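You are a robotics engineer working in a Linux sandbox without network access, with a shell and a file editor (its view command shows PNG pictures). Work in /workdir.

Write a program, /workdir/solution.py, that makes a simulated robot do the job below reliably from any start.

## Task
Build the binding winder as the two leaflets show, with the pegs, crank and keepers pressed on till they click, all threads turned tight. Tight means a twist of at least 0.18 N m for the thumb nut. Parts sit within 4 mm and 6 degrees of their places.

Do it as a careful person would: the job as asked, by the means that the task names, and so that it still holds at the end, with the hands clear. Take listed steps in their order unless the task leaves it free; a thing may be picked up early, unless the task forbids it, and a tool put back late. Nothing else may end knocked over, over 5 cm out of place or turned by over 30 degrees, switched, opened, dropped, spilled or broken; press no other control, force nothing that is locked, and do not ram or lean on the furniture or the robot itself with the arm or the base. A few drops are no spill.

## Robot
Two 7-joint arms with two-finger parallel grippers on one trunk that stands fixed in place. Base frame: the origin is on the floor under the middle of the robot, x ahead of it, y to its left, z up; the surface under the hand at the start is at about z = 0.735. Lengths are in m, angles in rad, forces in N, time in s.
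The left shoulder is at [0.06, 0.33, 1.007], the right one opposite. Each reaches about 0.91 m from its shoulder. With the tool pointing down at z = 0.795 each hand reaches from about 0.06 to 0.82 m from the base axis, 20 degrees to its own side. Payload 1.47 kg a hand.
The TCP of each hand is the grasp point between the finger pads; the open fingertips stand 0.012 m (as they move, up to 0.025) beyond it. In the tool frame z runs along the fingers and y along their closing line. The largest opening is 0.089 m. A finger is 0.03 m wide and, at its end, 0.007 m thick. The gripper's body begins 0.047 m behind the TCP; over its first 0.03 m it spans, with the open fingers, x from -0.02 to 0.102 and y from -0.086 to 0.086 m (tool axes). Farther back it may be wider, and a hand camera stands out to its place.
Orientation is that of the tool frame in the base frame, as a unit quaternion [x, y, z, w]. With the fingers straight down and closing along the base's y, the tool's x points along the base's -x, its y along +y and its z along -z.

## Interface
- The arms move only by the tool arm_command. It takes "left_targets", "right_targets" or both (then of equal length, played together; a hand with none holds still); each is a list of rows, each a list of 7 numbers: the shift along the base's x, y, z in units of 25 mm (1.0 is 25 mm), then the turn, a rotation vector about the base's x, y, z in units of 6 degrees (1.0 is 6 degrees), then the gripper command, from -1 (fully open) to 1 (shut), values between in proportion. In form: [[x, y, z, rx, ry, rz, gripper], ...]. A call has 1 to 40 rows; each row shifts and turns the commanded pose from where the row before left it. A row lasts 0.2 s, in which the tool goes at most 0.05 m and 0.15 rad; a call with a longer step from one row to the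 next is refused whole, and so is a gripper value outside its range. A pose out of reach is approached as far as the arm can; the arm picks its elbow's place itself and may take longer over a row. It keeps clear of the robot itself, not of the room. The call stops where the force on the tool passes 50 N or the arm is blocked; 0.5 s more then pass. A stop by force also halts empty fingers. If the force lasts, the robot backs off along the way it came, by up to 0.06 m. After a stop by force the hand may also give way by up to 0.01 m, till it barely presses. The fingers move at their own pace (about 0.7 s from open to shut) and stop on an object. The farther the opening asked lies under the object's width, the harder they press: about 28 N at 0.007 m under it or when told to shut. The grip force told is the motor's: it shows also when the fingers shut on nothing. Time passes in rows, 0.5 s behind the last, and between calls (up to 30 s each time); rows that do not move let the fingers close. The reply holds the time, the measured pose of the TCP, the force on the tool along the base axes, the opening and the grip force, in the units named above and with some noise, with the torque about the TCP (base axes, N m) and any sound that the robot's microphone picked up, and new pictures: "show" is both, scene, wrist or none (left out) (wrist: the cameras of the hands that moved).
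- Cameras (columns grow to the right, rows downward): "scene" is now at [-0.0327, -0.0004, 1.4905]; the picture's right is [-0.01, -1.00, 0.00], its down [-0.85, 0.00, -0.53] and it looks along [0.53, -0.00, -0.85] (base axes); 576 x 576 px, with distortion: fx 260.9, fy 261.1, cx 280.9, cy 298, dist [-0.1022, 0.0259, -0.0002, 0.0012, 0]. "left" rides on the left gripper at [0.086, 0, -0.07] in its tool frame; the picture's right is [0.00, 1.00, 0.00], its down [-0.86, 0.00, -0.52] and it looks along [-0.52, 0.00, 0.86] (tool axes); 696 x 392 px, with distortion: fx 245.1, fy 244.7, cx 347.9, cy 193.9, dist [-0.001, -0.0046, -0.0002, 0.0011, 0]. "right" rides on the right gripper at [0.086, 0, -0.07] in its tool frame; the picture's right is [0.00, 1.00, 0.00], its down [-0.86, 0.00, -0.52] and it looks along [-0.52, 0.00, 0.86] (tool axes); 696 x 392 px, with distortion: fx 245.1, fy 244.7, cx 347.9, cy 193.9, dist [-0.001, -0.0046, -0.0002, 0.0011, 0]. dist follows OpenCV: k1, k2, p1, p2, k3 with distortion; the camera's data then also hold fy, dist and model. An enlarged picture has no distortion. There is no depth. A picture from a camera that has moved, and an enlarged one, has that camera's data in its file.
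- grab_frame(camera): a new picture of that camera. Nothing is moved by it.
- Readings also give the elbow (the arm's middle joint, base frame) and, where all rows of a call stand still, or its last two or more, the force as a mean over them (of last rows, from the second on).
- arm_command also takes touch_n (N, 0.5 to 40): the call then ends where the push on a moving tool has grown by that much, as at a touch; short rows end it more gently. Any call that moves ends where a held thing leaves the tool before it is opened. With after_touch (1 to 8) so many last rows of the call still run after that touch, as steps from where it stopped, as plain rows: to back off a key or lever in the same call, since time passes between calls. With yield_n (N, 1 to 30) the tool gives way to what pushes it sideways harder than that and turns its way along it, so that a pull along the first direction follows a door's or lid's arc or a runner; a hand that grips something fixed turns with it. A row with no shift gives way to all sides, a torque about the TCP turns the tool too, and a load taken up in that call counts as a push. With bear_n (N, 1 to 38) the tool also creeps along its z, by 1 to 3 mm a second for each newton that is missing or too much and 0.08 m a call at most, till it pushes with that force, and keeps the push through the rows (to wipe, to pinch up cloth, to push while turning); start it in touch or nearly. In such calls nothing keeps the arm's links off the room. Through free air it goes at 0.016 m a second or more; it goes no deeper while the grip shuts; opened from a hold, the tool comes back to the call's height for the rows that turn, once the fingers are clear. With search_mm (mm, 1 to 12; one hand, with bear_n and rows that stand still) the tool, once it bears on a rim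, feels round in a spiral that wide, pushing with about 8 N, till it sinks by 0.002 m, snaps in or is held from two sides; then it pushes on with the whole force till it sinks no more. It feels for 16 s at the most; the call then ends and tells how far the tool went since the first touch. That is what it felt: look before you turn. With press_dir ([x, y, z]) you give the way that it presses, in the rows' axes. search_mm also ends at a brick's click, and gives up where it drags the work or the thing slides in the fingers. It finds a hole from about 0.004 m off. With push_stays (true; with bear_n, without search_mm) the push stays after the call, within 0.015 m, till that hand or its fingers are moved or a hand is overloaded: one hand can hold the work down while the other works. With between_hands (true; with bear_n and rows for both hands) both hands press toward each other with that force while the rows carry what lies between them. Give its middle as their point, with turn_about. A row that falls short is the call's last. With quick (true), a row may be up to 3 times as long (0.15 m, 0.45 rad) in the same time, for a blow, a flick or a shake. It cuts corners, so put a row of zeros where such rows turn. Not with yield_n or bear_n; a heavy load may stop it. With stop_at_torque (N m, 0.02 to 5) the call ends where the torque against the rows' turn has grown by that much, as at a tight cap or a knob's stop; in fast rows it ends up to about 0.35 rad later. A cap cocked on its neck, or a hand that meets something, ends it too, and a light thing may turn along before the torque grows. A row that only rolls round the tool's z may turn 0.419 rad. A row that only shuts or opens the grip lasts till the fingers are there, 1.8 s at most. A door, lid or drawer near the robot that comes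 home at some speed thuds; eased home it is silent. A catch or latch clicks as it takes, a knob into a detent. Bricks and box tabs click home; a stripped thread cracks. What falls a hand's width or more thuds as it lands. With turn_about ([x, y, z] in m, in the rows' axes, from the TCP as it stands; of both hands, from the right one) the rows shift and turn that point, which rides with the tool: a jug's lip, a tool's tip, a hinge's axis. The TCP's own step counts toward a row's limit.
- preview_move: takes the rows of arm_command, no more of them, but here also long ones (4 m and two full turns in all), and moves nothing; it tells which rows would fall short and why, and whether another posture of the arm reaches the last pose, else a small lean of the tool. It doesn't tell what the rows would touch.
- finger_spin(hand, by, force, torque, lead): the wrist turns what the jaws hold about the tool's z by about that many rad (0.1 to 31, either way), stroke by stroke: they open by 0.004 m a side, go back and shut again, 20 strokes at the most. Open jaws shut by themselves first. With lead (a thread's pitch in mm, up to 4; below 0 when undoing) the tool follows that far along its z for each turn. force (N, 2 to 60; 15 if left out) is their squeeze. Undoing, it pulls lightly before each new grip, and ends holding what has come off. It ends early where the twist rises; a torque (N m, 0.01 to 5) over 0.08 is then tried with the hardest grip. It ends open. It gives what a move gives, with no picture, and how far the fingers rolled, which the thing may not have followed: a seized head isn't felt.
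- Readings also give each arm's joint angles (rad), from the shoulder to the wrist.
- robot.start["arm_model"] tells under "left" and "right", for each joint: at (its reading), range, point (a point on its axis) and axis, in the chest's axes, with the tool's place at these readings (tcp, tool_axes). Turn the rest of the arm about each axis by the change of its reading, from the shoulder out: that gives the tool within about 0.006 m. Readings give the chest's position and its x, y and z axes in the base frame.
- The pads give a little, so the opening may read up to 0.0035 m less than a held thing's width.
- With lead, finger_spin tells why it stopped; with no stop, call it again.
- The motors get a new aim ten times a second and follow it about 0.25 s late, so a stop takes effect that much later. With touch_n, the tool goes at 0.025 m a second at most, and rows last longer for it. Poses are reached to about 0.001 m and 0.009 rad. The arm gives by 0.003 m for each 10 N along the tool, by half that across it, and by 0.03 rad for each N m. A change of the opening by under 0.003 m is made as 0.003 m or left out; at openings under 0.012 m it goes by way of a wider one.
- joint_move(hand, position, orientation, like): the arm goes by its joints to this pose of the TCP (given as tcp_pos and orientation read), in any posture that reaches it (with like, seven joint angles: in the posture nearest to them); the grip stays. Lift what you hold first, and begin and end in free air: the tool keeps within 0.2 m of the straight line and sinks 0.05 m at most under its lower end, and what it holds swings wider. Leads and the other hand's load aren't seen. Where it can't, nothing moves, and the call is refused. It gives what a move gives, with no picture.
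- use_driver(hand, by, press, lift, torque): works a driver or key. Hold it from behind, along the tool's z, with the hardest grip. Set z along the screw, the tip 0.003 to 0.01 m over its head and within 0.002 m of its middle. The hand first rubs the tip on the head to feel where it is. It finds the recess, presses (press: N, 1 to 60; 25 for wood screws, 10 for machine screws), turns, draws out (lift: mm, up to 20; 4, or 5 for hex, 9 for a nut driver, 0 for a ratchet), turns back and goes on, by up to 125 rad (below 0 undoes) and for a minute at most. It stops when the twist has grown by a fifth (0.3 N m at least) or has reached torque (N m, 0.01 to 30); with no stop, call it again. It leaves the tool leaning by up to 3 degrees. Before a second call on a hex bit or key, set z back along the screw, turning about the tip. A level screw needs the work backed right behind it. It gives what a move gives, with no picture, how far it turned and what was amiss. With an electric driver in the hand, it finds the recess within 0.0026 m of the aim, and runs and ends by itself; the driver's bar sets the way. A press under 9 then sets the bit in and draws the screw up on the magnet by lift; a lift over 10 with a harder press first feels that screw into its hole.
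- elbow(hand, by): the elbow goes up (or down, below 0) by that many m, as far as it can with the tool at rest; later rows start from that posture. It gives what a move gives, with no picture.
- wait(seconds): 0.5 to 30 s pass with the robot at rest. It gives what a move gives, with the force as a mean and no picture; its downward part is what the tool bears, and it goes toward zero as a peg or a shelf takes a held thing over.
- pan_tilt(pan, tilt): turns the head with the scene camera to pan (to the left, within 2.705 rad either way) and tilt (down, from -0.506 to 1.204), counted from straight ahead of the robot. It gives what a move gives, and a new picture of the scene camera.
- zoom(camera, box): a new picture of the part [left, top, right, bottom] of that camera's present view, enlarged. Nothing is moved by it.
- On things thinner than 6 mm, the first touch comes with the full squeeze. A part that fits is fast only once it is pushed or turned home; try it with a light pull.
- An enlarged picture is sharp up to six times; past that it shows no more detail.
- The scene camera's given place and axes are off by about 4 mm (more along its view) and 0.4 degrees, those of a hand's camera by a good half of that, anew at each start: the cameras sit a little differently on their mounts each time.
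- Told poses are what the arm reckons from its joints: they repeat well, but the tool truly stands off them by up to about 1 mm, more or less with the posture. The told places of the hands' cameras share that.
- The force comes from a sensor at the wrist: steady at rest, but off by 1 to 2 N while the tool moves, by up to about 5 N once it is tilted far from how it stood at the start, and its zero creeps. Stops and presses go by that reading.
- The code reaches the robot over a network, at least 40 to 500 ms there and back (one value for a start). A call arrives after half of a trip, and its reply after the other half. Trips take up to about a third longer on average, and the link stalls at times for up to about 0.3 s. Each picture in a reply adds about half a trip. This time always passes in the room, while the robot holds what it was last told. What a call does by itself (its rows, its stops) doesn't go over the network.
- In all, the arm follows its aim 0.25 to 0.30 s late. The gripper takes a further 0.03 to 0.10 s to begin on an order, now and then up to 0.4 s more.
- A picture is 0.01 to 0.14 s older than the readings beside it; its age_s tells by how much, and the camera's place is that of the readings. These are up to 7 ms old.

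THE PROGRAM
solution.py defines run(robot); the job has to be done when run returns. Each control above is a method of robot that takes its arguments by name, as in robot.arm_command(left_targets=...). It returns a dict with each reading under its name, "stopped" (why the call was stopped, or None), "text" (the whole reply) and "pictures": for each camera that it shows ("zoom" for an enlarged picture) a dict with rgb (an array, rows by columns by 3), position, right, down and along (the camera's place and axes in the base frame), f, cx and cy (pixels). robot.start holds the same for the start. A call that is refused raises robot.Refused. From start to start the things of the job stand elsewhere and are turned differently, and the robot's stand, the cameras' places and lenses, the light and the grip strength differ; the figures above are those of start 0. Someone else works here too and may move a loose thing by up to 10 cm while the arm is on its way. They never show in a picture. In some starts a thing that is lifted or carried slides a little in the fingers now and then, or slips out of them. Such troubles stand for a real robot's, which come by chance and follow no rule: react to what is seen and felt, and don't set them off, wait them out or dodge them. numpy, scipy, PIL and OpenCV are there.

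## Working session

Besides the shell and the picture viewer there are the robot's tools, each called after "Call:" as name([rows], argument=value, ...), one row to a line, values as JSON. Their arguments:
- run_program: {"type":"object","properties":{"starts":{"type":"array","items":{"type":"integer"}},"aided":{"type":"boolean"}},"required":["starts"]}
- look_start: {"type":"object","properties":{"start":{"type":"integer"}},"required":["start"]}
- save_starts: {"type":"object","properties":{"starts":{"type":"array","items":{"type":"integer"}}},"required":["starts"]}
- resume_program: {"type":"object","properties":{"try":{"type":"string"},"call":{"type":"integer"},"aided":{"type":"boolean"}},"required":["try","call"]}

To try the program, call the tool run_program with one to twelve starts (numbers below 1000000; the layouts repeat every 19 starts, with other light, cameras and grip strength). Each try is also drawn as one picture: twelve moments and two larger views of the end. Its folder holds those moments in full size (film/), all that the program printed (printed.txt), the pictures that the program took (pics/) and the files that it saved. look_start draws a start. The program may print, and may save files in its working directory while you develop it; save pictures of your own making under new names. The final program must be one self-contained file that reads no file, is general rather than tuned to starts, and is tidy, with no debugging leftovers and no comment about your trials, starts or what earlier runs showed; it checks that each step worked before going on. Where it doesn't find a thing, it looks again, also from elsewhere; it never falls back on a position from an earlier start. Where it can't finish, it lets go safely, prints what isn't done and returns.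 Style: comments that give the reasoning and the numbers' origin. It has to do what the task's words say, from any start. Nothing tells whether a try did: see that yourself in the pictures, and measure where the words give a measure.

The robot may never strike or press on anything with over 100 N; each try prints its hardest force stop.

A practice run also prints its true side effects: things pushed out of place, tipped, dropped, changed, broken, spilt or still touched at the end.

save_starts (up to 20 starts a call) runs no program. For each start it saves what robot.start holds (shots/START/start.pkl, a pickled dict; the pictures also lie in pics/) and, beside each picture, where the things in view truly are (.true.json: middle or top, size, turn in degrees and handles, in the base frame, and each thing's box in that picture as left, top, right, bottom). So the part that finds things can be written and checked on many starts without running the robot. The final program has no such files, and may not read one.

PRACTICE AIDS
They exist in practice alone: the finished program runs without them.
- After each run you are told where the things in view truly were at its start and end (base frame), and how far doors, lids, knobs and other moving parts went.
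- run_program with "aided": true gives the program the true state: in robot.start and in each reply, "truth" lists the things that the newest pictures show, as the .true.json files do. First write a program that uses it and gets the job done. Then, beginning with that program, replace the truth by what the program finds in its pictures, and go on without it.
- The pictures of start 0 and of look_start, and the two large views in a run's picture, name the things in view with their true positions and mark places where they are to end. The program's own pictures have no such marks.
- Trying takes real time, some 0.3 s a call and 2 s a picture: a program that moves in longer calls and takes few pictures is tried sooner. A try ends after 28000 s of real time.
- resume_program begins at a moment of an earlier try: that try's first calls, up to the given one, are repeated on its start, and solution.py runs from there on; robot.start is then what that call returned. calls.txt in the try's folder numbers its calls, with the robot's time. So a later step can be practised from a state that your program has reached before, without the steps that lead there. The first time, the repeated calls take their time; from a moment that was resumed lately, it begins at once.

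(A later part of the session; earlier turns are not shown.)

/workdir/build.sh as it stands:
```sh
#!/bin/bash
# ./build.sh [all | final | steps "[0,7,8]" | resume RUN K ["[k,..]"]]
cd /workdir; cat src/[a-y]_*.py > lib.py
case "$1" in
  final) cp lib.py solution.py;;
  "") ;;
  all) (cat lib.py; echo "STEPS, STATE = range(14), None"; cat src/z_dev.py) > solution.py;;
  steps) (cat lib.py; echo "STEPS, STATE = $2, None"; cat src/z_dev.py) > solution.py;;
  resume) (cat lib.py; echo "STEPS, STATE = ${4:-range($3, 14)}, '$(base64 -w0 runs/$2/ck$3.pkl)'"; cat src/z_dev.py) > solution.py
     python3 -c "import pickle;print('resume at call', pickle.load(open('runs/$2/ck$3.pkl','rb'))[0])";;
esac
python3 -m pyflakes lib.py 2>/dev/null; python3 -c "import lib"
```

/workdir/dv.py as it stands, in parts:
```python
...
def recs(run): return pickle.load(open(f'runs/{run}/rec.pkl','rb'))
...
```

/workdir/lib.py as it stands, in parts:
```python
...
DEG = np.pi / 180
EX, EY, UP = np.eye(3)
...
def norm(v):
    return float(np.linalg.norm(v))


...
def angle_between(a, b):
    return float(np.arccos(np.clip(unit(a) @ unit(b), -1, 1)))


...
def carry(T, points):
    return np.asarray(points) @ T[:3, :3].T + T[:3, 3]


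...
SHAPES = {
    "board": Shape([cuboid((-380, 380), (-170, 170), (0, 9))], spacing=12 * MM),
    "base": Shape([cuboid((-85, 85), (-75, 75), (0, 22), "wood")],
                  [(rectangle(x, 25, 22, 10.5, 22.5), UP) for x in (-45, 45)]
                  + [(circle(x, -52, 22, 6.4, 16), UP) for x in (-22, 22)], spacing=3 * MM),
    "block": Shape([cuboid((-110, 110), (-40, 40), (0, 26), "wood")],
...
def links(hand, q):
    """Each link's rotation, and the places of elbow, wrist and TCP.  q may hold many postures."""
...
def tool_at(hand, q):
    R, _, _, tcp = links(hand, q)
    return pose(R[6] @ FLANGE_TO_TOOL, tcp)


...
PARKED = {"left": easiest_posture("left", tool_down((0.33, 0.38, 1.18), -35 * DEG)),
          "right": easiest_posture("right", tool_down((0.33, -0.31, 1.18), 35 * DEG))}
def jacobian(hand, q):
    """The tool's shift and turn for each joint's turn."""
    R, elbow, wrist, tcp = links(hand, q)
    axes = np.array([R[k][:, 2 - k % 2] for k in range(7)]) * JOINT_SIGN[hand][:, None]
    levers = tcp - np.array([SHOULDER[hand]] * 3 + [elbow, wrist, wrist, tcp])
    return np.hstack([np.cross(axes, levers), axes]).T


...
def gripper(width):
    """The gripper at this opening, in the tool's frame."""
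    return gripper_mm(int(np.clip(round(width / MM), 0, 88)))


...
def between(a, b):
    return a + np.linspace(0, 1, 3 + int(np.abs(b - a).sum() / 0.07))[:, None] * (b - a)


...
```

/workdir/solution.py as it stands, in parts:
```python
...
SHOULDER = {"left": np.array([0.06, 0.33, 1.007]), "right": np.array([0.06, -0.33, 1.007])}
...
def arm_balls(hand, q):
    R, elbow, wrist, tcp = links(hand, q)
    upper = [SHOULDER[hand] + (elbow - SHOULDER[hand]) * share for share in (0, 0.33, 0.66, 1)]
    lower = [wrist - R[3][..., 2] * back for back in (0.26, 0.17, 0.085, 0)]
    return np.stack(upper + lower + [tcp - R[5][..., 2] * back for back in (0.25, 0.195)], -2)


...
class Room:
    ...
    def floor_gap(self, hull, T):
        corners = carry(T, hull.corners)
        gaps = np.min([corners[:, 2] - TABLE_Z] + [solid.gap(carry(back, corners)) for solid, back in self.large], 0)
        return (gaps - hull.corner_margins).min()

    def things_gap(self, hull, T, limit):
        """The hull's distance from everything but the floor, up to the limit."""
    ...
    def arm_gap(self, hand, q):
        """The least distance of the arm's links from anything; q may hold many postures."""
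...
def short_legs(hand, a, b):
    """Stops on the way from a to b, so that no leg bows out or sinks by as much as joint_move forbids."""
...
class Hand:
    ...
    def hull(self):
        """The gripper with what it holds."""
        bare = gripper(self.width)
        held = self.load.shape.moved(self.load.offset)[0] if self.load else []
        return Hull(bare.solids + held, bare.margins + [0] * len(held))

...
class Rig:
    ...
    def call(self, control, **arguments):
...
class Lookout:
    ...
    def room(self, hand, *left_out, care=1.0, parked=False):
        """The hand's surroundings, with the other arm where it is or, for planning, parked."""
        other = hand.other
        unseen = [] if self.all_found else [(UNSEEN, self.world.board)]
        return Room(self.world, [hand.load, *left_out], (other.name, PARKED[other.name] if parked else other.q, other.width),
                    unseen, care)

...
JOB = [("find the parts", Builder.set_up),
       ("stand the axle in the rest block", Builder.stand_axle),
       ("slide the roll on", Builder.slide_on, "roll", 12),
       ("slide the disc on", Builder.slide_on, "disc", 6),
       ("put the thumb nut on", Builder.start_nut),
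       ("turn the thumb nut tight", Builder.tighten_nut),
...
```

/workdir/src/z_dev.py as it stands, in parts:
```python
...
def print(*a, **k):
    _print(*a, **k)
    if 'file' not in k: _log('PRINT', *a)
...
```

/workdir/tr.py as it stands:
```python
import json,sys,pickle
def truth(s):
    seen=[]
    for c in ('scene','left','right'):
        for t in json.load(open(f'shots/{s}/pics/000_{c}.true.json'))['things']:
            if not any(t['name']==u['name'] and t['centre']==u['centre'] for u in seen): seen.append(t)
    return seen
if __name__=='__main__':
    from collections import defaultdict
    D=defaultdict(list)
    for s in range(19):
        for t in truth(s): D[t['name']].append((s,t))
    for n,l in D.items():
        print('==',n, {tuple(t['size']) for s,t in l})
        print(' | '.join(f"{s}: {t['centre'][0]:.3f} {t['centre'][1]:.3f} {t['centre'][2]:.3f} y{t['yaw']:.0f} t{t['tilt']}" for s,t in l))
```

```bash
cd /workdir; export OMP_NUM_THREADS=1; awk '$1>=590 && $1<=645' runs/019_start10/log.txt | grep -v " M[0-9]\|   [a-z]* \[" | sed 's/joint_move was refused: it found no way there; nothing moved//; s/F \[.*w /w /' | cut -c1-150 | head -44
```

```text
 590 1174.2    . a l 5  [ 458.1 -141.2  951.6] w 22.0
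 590 1174.2 INSERT reel
 591 1180.0    . j l 0  [ 574.9  239.3 1180.4] w 22.0 dq 0.01
 592 1182.8    . j l 0  [ 383.5  567.2 1258.4] w 22.0 dq 0.0
 593 1182.8 REFUSED joint_move  [0.072, -0.794, -0.438, 2.075, -0.377, 1.087, 1.314] [-0.606, -0.449, -0.266, 2.569, -1.491, -0.186, 0.708]
 594 1190.1    . j l 0  [ 470.3  275.  1169.3] w 22.0 dq 0.03
 595 1190.1 REFUSED joint_move  [0.145, -0.473, 0.126, 2.054, -0.297, 1.222, 1.686] [-0.553, -0.189, 0.071, 2.5, -1.365, -0.086, 0.869]
 596 1193.7    . j l 0  [ 384.6  521.7 1430.3] w 22.0 dq 0.01
 597 1196.7    . j l 0  [  27.9  757.2 1531.5] w 22.0 dq 0.75
 598 1201.0    . j l 0  [  89.9  322.5 1635.8] w 22.0 dq 1.46
 599 1204.1    . j l 0  [  89.9  321.7 1706.6] w 22.0 dq 0.02
 600 1207.4    . j l 0  [  15.5  416.  1459.8] w 22.0 dq 0.01
 601 1209.5    . j l 0  [ 222.1  527.1 1542.6] w 22.0 dq 0.0
 602 1212.6    . j l 0  [ 433.7  601.1 1334.1] w 22.0 dq 0.02
 603 1212.6 REFUSED joint_move  [-0.656, -0.668, -0.007, 2.26, -1.564, 0.234, 1.244] [-0.983, -0.385, -0.044, 2.662, -2.084, -0.622, 0.676]
 604 1216.3    . j l 0  [394.4 545.  955.6] w 21.6 dq 0.02
 605 1216.3 REFUSED joint_move  [-0.513, -0.569, -0.225, 2.96, -0.576, -0.035, 0.581] [-0.899, -0.336, -0.157, 3.011, -1.579, -0.745, 0.331]
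 606 1221.9    . j l 0  [ 393.4  262.5 1247.6] w 21.6 dq 0.02
 607 1226.3    . j l 0  [ 514.3  528.2 1075.8] w 21.6 dq 0.02
 608 1226.3 REFUSED joint_move  [-0.487, -0.387, -0.089, 2.515, -1.288, -0.03, 0.974] [-0.882, -0.246, -0.094, 2.788, -1.956, -0.743, 0.545]
 608 1226.3 PRINT Trying again: no way was found for the left arm
 609 1229.4    . a l 5  [ 514.6  527.5 1115.7] w 21.6
 609 1229.4 TAKE_STOCK
 610 1233.5    . j l 0  [ 330.2  379.8 1180.8] w 21.6 dq 0.03
 616 1233.5 INSERT reel
 617 1249.5    . j l 0  [ 506.3  434.  1227.1] w 21.6 dq 0.06
 618 1249.5 REFUSED joint_move  [0.312, -0.731, -0.436, 2.325, -0.464, 0.552, 1.986] [-0.522, -0.437, -0.226, 2.698, -1.563, -0.457, 1.063]
 619 1252.7    . j l 0  [ 431.9  533.5 1496. ] w 21.6 dq 0.01
 620 1252.7 REFUSED joint_move  [-0.571, -0.616, 0.117, 1.84, -0.653, 0.585, 1.1] [-0.983, -0.371, 0.066, 2.455, -1.633, -0.443, 0.603]
 621 1256.6    . j l 0  [ 487.7  540.7 1416.9] w 21.6 dq 0.01
 622 1256.6 REFUSED joint_move  [-0.391, -0.37, 0.131, 1.62, -0.682, 1.037, 1.927] [-0.895, -0.248, 0.073, 2.345, -1.643, -0.217, 1.013]
 623 1260.3    . j l 0  [ 304.1  479.8 1368.6] w 21.6 dq 0.06
 624 1265.1    . j l 0  [ 450.8  595.3 1191.4] w 21.6 dq 0.05
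 625 1265.1 REFUSED joint_move  [-0.602, -0.588, -0.185, 2.496, -1.285, -0.087, 1.016] [-0.998, -0.357, -0.09, 2.779, -1.969, -0.78, 0.58]
 626 1271.1    . j l 0  [ 456.3  403.1 1291.5] w 21.6 dq 0.0
 627 1271.1 REFUSED joint_move  [-0.469, -0.59, 0.161, 1.885, 0.176, 1.206, 1.854] [-0.938, -0.359, 0.091, 2.479, -1.211, -0.135, 0.978]
 628 1273.8    . j l 0  [ 509.9  279.  1000.8] w 21.6 dq 0.01
 629 1273.8 REFUSED joint_move  [-0.15, -0.169, 0.258, 2.15, 0.024, 1.038, 1.766] [-0.776, -0.147, 0.138, 2.609, -1.288, -0.216, 0.935]
 630 1277.3    . j l 0  [ 509.7  278.9 1070.5] w 21.6 dq 0.0
 631 1279.5    . j l 0  [ 526.6  586.5 1114.7] w 21.6 dq 0.02
 632 1281.6    . j l 0  [ 376.6  688.5 1172.5] w 21.6 dq 0.01
 633 1284.3    . j l 0  [372.1 472.3 993.3] w 21.6 dq 0.07
 634 1286.0    . j l 0  [291.9 338.5 961.7] w 21.6 dq 0.06
 635 1286.0 REFUSED joint_move  [-1.306, -0.213, -0.009, 2.976, -2.108, -1.251, 0.595] [-1.405, -0.127, 0.018, 3.071, -2.6, -1.476, 0.098]
```

```bash
cd /workdir; export OMP_NUM_THREADS=1; cat > t20.py <<'E'
from dv import *
import re,ast
np.set_printoptions(precision=0,suppress=True)
L=[l for l in open('runs/019_start10/log.txt') if 'REFUSED' in l][1:]
r=[x for x in recs('019_start10') if x['name']=='measure_load' and x['kind']=='reel'][0];off=r['offset']
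for l in L:
    a,b=[np.array(ast.literal_eval(x)) for x in re.search(r'(\[.*?\]) (\[.*?\])',l).groups()]
    Q=between(a,b);R,el,wr,tcp=links('left',Q);bow=np.linalg.norm(tcp-np.linspace(tcp[0],tcp[-1],len(tcp)),axis=1).max()
    lowreel=[carry(tool_at('left',q)@off,SHAPES['reel'].corners)[:,2].min() for q in Q]
    lowg=[carry(tool_at('left',q),gripper(.022).corners)[:,2].min() for q in Q]
    f=lambda v:np.array([v[0],min(v),v[-1]])*1000
    print(l[:4],'bow %.0f'%(bow*1000),'tcp z',f(tcp[:,2]),'reel',f(lowreel),'grip',f(lowg),'wrist',wr[0]*1000,wr[-1]*1000,'tilt',np.array([angle_between(tool_at('left',q)[:3,2],-UP) for q in (a,b)])/DEG,'dq',np.abs(b-a).max().round(1))
E
python3 t20.py; grep -h "joint_move" runs/019_start10/printed.txt | head -3
```

```text
 593 bow 91 tcp z [1259. 1077. 1077.] reel [1148. 1003. 1003.] grip [1226. 1045. 1045.] wrist [ 180.  487. 1396.] [ 214.  534. 1176.] tilt [41. 61.] dq 1.3
 595 bow 95 tcp z [1169.  983.  983.] reel [1051.  890.  890.] grip [1136.  950.  950.] wrist [ 304.  245. 1364.] [ 328.  469. 1131.] tilt [28. 49.] dq 1.3
 603 bow 60 tcp z [1334.  960.  960.] reel [1292.  857.  857.] grip [1274.  925.  925.] wrist [ 220.  456. 1340.] [ 188.  544. 1135.] tilt [89. 43.] dq 0.9
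 605 bow 33 tcp z [956. 924. 924.] reel [859. 837. 837.] grip [925. 893. 893.] wrist [ 190.  452. 1082.] [ 147.  483. 1029.] tilt [45. 51.] dq 1.0
 608 bow 31 tcp z [1075.  915.  915.] reel [1000.  815.  815.] grip [1046.  882.  882.] wrist [ 284.  481. 1182.] [ 192.  527. 1065.] tilt [59. 43.] dq 0.7
 618 bow 69 tcp z [1227. 1031. 1031.] reel [1121.  955.  955.] grip [1196. 1004. 1004.] wrist [ 261.  423. 1308.] [ 230.  497. 1133.] tilt [55. 58.] dq 1.1
 620 bow 81 tcp z [1496. 1091. 1091.] reel [1454. 1014. 1014.] grip [1443. 1058. 1058.] wrist [ 226.  381. 1464.] [ 233.  550. 1198.] tilt [84. 61.] dq 1.0
 622 bow 95 tcp z [1416. 1076. 1076.] reel [1335. 1000. 1000.] grip [1380. 1044. 1044.] wrist [ 302.  374. 1479.] [ 276.  558. 1199.] tilt [63. 59.] dq 1.3
 625 bow 37 tcp z [1191.  950.  950.] reel [1142.  854.  854.] grip [1159.  917.  917.] wrist [ 212.  506. 1237.] [ 166.  535. 1093.] tilt [72. 46.] dq 0.7
 627 bow 114 tcp z [1291. 1093. 1093.] reel [1164. 1023. 1023.] grip [1258. 1065. 1065.] wrist [ 254.  356. 1445.] [ 248.  536. 1187.] tilt [37. 61.] dq 1.4
 629 bow 106 tcp z [1001.  931.  931.] reel [858. 833. 833.] grip [974. 901. 901.] wrist [ 406.  284. 1237.] [ 289.  499. 1086.] tilt [ 7. 43.] dq 1.3
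 635 bow 11 tcp z [961. 961. 992.] reel [892. 892. 947.] grip [933. 933. 957.] wrist [ 108.  512. 1015.] [ 89. 486. 984.] tilt [62. 75.] dq 0.5
 637 bow 81 tcp z [1001.  990. 1151.] reel [ 932.  910. 1082.] grip [ 973.  962. 1121.] wrist [ 118.  521. 1061.] [ 252.  501. 1236.] tilt [62. 63.] dq 1.6
```

```bash
cd /workdir; export OMP_NUM_THREADS=1; grep -h -A2 "REFUSED" runs/019_start3/log.txt | cut -c1-12,85-220; grep -h -m1 -A3 "REFUSED" runs/019_start10/log.txt | cut -c1-220 | sed 's/joint_move was refused: it found no way there; nothing moved//';  awk '$1>=636 && $1<=665' runs/019_start10/log.txt | grep  " j l\|REFU\|INSERT\|SET" | sed 's/joint_move was refused: it found no way there; nothing moved//; s/F \[.*w /w /' | cut -c1-150; grep -h " j [lr] " runs/019_start*/log.txt | awk '{for(i=1;i<=NF;i++) if($i=="dq") print $(i+1)}' | sort -n | awk '{a[NR]=$1} END{print NR, a[int(NR*.5)], a[int(NR*.9)], a[int(NR*.97)], a[int(NR*.99)], a[NR-3], a[NR]}'
```

```text
 298  544.5 g moved [-0.099, 0.339, -0.068, 2.016, 0.346, 0.935, 0.916] [0.836, 0.161, 0.143, 2.275, 0.239, -0.604, -0.184]
 299  547.6 0.06
 300  549.4 0.55
 345  736.7 REFUSED joint_move  [0.485, 0.445, 0.101, 1.819, -0.213, 1.122, -0.803] [0.545, 0.08, 0.139, 2.377, -0.458, -0.65, 0.283]
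 346  740.3    . j l 0  [ 600.6  296.1 1115. ] F [0.8, 0.0, -1.3] Tz 0.0 w 56.8 dq 0.1
 347  742.6    . j l 0  [ 456.2  594.1 1326.6] F [0.9, 1.1, -4.7] Tz -0.13 w 56.8 dq 0.04
 348  744.8    . j l 0  [ 676.6  259.3 1175.3] F [1.0, 1.6, -4.9] Tz -0.18 w 56.8 dq 0.05
 637 1288.4 REFUSED joint_move  [-1.283, -0.375, 0.009, 2.913, -2.126, -1.358, 0.801] [-0.728, -0.484, 0.002, 2.433, -1.065, 0.212, 1.577]
 638 1292.0    . j l 0  [ 561.4  469.6 1097.6] w 21.6 dq 0.02
 639 1295.5    . j l 0  [ 463.9  189.4 1129.6] w 21.6 dq 0.0
 640 1298.1    . j l 0  [ 330.5  379.3 1179.3] w 21.6 dq 0.03
 646 1298.1 SET_DOWN
 647 1313.5    . j l 0  [419.8 307.1 998.8] w 21.6 dq 0.03
 648 1317.4    . j l 0  [459.7 268.8 849.2] w 21.6 dq 0.01
 657 1335.2    . j l 0  [464.5 265.1 909.3] w 37.9 dq 0.01
 658 1338.0    . j l 0  [ 464.2  177.  1074.5] w 37.9 dq 0.06
 659 1339.7    . j l 0  [464.6 177.2 913.9] w 37.9 dq 0.06
528 0.03 0.07 0.12 0.23 0.55 1.46
```

```bash
cd /workdir; export OMP_NUM_THREADS=1; cat > t20.py <<'E'
from dv import *
import re,ast
np.set_printoptions(precision=3,suppress=True)
def sm(h,q): return np.linalg.svd(jacobian(h,q)*np.repeat([1,.3],3)[:,None])[1][-1]
seen=set()
for f in ('3','10','2'):
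  for l in [l for l in open(f'runs/019_start{f}/log.txt') if 'REFUSED' in l]:
    g=re.search(r'(\[.*?\]) (\[.*?\])',l).groups()
    if g in seen: continue
    seen.add(g);a,b=[np.array(ast.literal_eval(x)) for x in g];h='right' if f=='2' else 'left'
    s=np.array([sm(h,q) for q in between(a,b)])
    print(l[:4],'sigma start %.3f min %.3f end %.3f'%(s[0],s.min(),s[-1]),'q6',a[5],b[5])
print(sm('left',PARKED['left']))
E
python3 t20.py
```

```text
 298 sigma start 0.123 min 0.024 end 0.054 q6 0.935 -0.604
 345 sigma start 0.113 min 0.019 end 0.054 q6 1.122 -0.65
 593 sigma start 0.125 min 0.004 end 0.004 q6 1.087 -0.186
 595 sigma start 0.127 min 0.011 end 0.011 q6 1.222 -0.086
 603 sigma start 0.049 min 0.013 end 0.058 q6 0.234 -0.622
 605 sigma start 0.055 min 0.027 end 0.051 q6 -0.035 -0.745
 608 sigma start 0.021 min 0.005 end 0.065 q6 -0.03 -0.743
 618 sigma start 0.117 min 0.014 end 0.030 q6 0.552 -0.457
 620 sigma start 0.108 min 0.007 end 0.029 q6 0.585 -0.443
 622 sigma start 0.103 min 0.002 end 0.003 q6 1.037 -0.217
 625 sigma start 0.022 min 0.009 end 0.070 q6 -0.087 -0.78
 627 sigma start 0.118 min 0.015 end 0.015 q6 1.206 -0.135
 629 sigma start 0.125 min 0.005 end 0.006 q6 1.038 -0.216
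 635 sigma start 0.093 min 0.086 end 0.086 q6 -1.251 -1.476
 637 sigma start 0.104 min 0.010 end 0.054 q6 -1.358 0.212
 371 sigma start 0.071 min 0.031 end 0.031 q6 -1.154 -1.423
0.13901215646036075
```

```bash
cd /workdir; export OMP_NUM_THREADS=1
./build.sh resume 019_start3 1 "[1]"; cat >> solution.py <<'E'
def _exp(b):
    hand=b.hands['left'];room=b.room(hand);rng=np.random.default_rng(1);out=[];hull=gripper(0.088)
    def gap(q):
        T=tool_at('left',q);G=carry(T,hull.corners);B=arm_balls('left',q)
        col=min(np.linalg.norm((G-SHOULDER['left'])[:,:2],axis=1).min(),np.linalg.norm((B[6:]-SHOULDER['left'])[:,:2],axis=1).min()-.055)
        return min(room.floor_gap(hull,T),room.things_gap(hull,T,0.06),room.arm_gap('left',q),col-0.1,T[2,3]-0.9)
    done=0
    for k in range(200000):
        a=hand.q
        t=np.clip(a+rng.normal(0,1,7)*(.4,.4,.4,.4,.7,0,.6),(-1,-.9,-1,1.3,-2.2,-1.4,-2.6),(1,.9,1,2.8,2.2,1.6,2.6))
        t[5]=rng.uniform(-1.3,0.1) if (a[5]>-0.2)^(rng.random()<.25) else rng.uniform(-0.3,1.4)
        if gap(t)<0.03 or len(short_legs('left',a,t))>1 or min(gap(q) for q in between(a,t)[2:])<0.025: continue
        T=tool_at('left',t)
        try:
            b.rig.call("joint_move",hand='left',position=T[:3,3].tolist(),like=t.tolist(),orientation=Rotation.from_matrix(T[:3,:3]).as_quat().tolist());out.append((a,t,hand.q));done+=1
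        except Refusal: out.append((a,t,None))
        if done>=170 or len(out)>400: break
    pickle.dump(out,open('moves.pkl','wb'))
JOB[1]=('exp',_exp)
E
python3 -c "import ast;ast.parse(open('/workdir/solution.py').read())"
```

```text
resume at call 37
```

Call:
resume_program(try="019_start3", call=37)

```text
start 3: the program ran to its end; ended at 50 s after 0 calls; force stops 0; side effects: none; picture: runs/020_start3/film.png
truly, at the start (base frame, m): winder base middle [0.497, 0.069, 0.755], turned 39.0 degrees; forked upright middle [0.224, 0.169, 0.79], turned 166.0 degrees; forked upright middle [0.309, 0.45, 0.781], turned 115.0 degrees; reel axle middle [0.524, -0.136, 0.811], turned 162.0 degrees; binding roll middle [0.33, -0.074, 0.76], turned 71.0 degrees; reel disc middle [0.281, -0.213, 0.75], turned -69.0 degrees; fork keeper middle [0.257, 0.255, 0.754], turned 178.0 degrees; guide peg middle [0.255, 0.089, 0.751], turned -43.0 degrees; fork keeper middle [0.348, 0.006, 0.754], turned -164.0 degrees; guide peg middle [0.409, -0.07, 0.751], turned 159.0 degrees; thumb nut middle [0.331, 0.082, 0.75], turned -86.0 degrees; red crank middle [0.555, 0.376, 0.751], turned 165.0 degrees; spindle rest block middle [0.455, -0.19, 0.757], turned -90.0 degrees; winder project board middle [0.38, 0.05, 0.739], turned -90.0 degrees
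truly, at the end (base frame, m): winder base middle [0.497, 0.069, 0.755], turned 39.0 degrees; forked upright middle [0.224, 0.169, 0.79], turned 166.0 degrees; forked upright middle [0.309, 0.45, 0.781], turned 115.0 degrees; reel axle middle [0.524, -0.136, 0.811], turned 162.0 degrees; binding roll middle [0.33, -0.074, 0.76], turned 71.0 degrees; reel disc middle [0.281, -0.213, 0.75], turned -69.0 degrees; fork keeper middle [0.257, 0.255, 0.754], turned 178.0 degrees; guide peg middle [0.255, 0.089, 0.751], turned -43.0 degrees; fork keeper middle [0.348, 0.006, 0.754], turned -164.0 degrees; guide peg middle [0.409, -0.07, 0.751], turned 159.0 degrees; thumb nut middle [0.331, 0.082, 0.75], turned -86.0 degrees; red crank middle [0.555, 0.376, 0.751], turned 165.0 degrees
The binding winder is built.
```

```bash
cd /workdir; wc -l runs/020_start3/log.txt; head -3 runs/020_start3/log.txt | cut -c1-300; sed 's/\[.*//; s/^ *[0-9]* *[0-9.]* //' runs/020_start3/log.txt | sort | uniq -c | sort -rn | head -5 | cut -c1-200
```

```text
2 runs/020_start3/log.txt
  37    0.0 PRINT The binding winder is built.
  37    0.0 END real 1229
      1 PRINT The binding winder is built.
      1 END real 1229
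```

```bash
cd /workdir && ls && wc -l src/* && cat build.sh
```

```text
build.sh
dv.py
ed.py
exp
full.py
furn.pkl
lg.py
lib.py
mkworlds.py
mont.py
o1.txt
o2.txt
ortho.py
pics
res0.pkl
res1.pkl
rf.py
rp.py
rs.py
runs
shots
sm.py
solution.py
src
start0
t1.py
t10.py
t11.py
t12.py
t2.py
t20.py
t3.py
t4.py
t5.py
t6.py
t7.py
t7b.py
t8.py
t9.py
tm.py
tn.py
tn2.py
tp.py
tr.py
v
worlds0.pkl
worlds1.pkl
   125 src/a_head.py
   200 src/b_shapes.py
    95 src/c_view.py
   166 src/d_edges.py
    61 src/e_find.py
   293 src/f_world.py
   372 src/g_arm.py
   264 src/h_grips.py
   207 src/i_rig.py
   256 src/j_eyes.py
   262 src/k_hands.py
   263 src/l_job.py
   119 src/z_dev.py
  2683 total
#!/bin/bash
# ./build.sh [all | final | steps "[0,7,8]" | resume RUN K ["[k,..]"]]
cd /workdir; cat src/[a-y]_*.py > lib.py
case "$1" in
  final) cp lib.py solution.py;;
  "") ;;
  all) (cat lib.py; echo "STEPS, STATE = range(14), None"; cat src/z_dev.py) > solution.py;;
  steps) (cat lib.py; echo "STEPS, STATE = $2, None"; cat src/z_dev.py) > solution.py;;
  resume) (cat lib.py; echo "STEPS, STATE = ${4:-range($3, 14)}, '$(base64 -w0 runs/$2/ck$3.pkl)'"; cat src/z_dev.py) > solution.py
     python3 -c "import pickle;print('resume at call', pickle.load(open('runs/$2/ck$3.pkl','rb'))[0])";;
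esac
python3 -m pyflakes lib.py 2>/dev/null; python3 -c "import lib"
```

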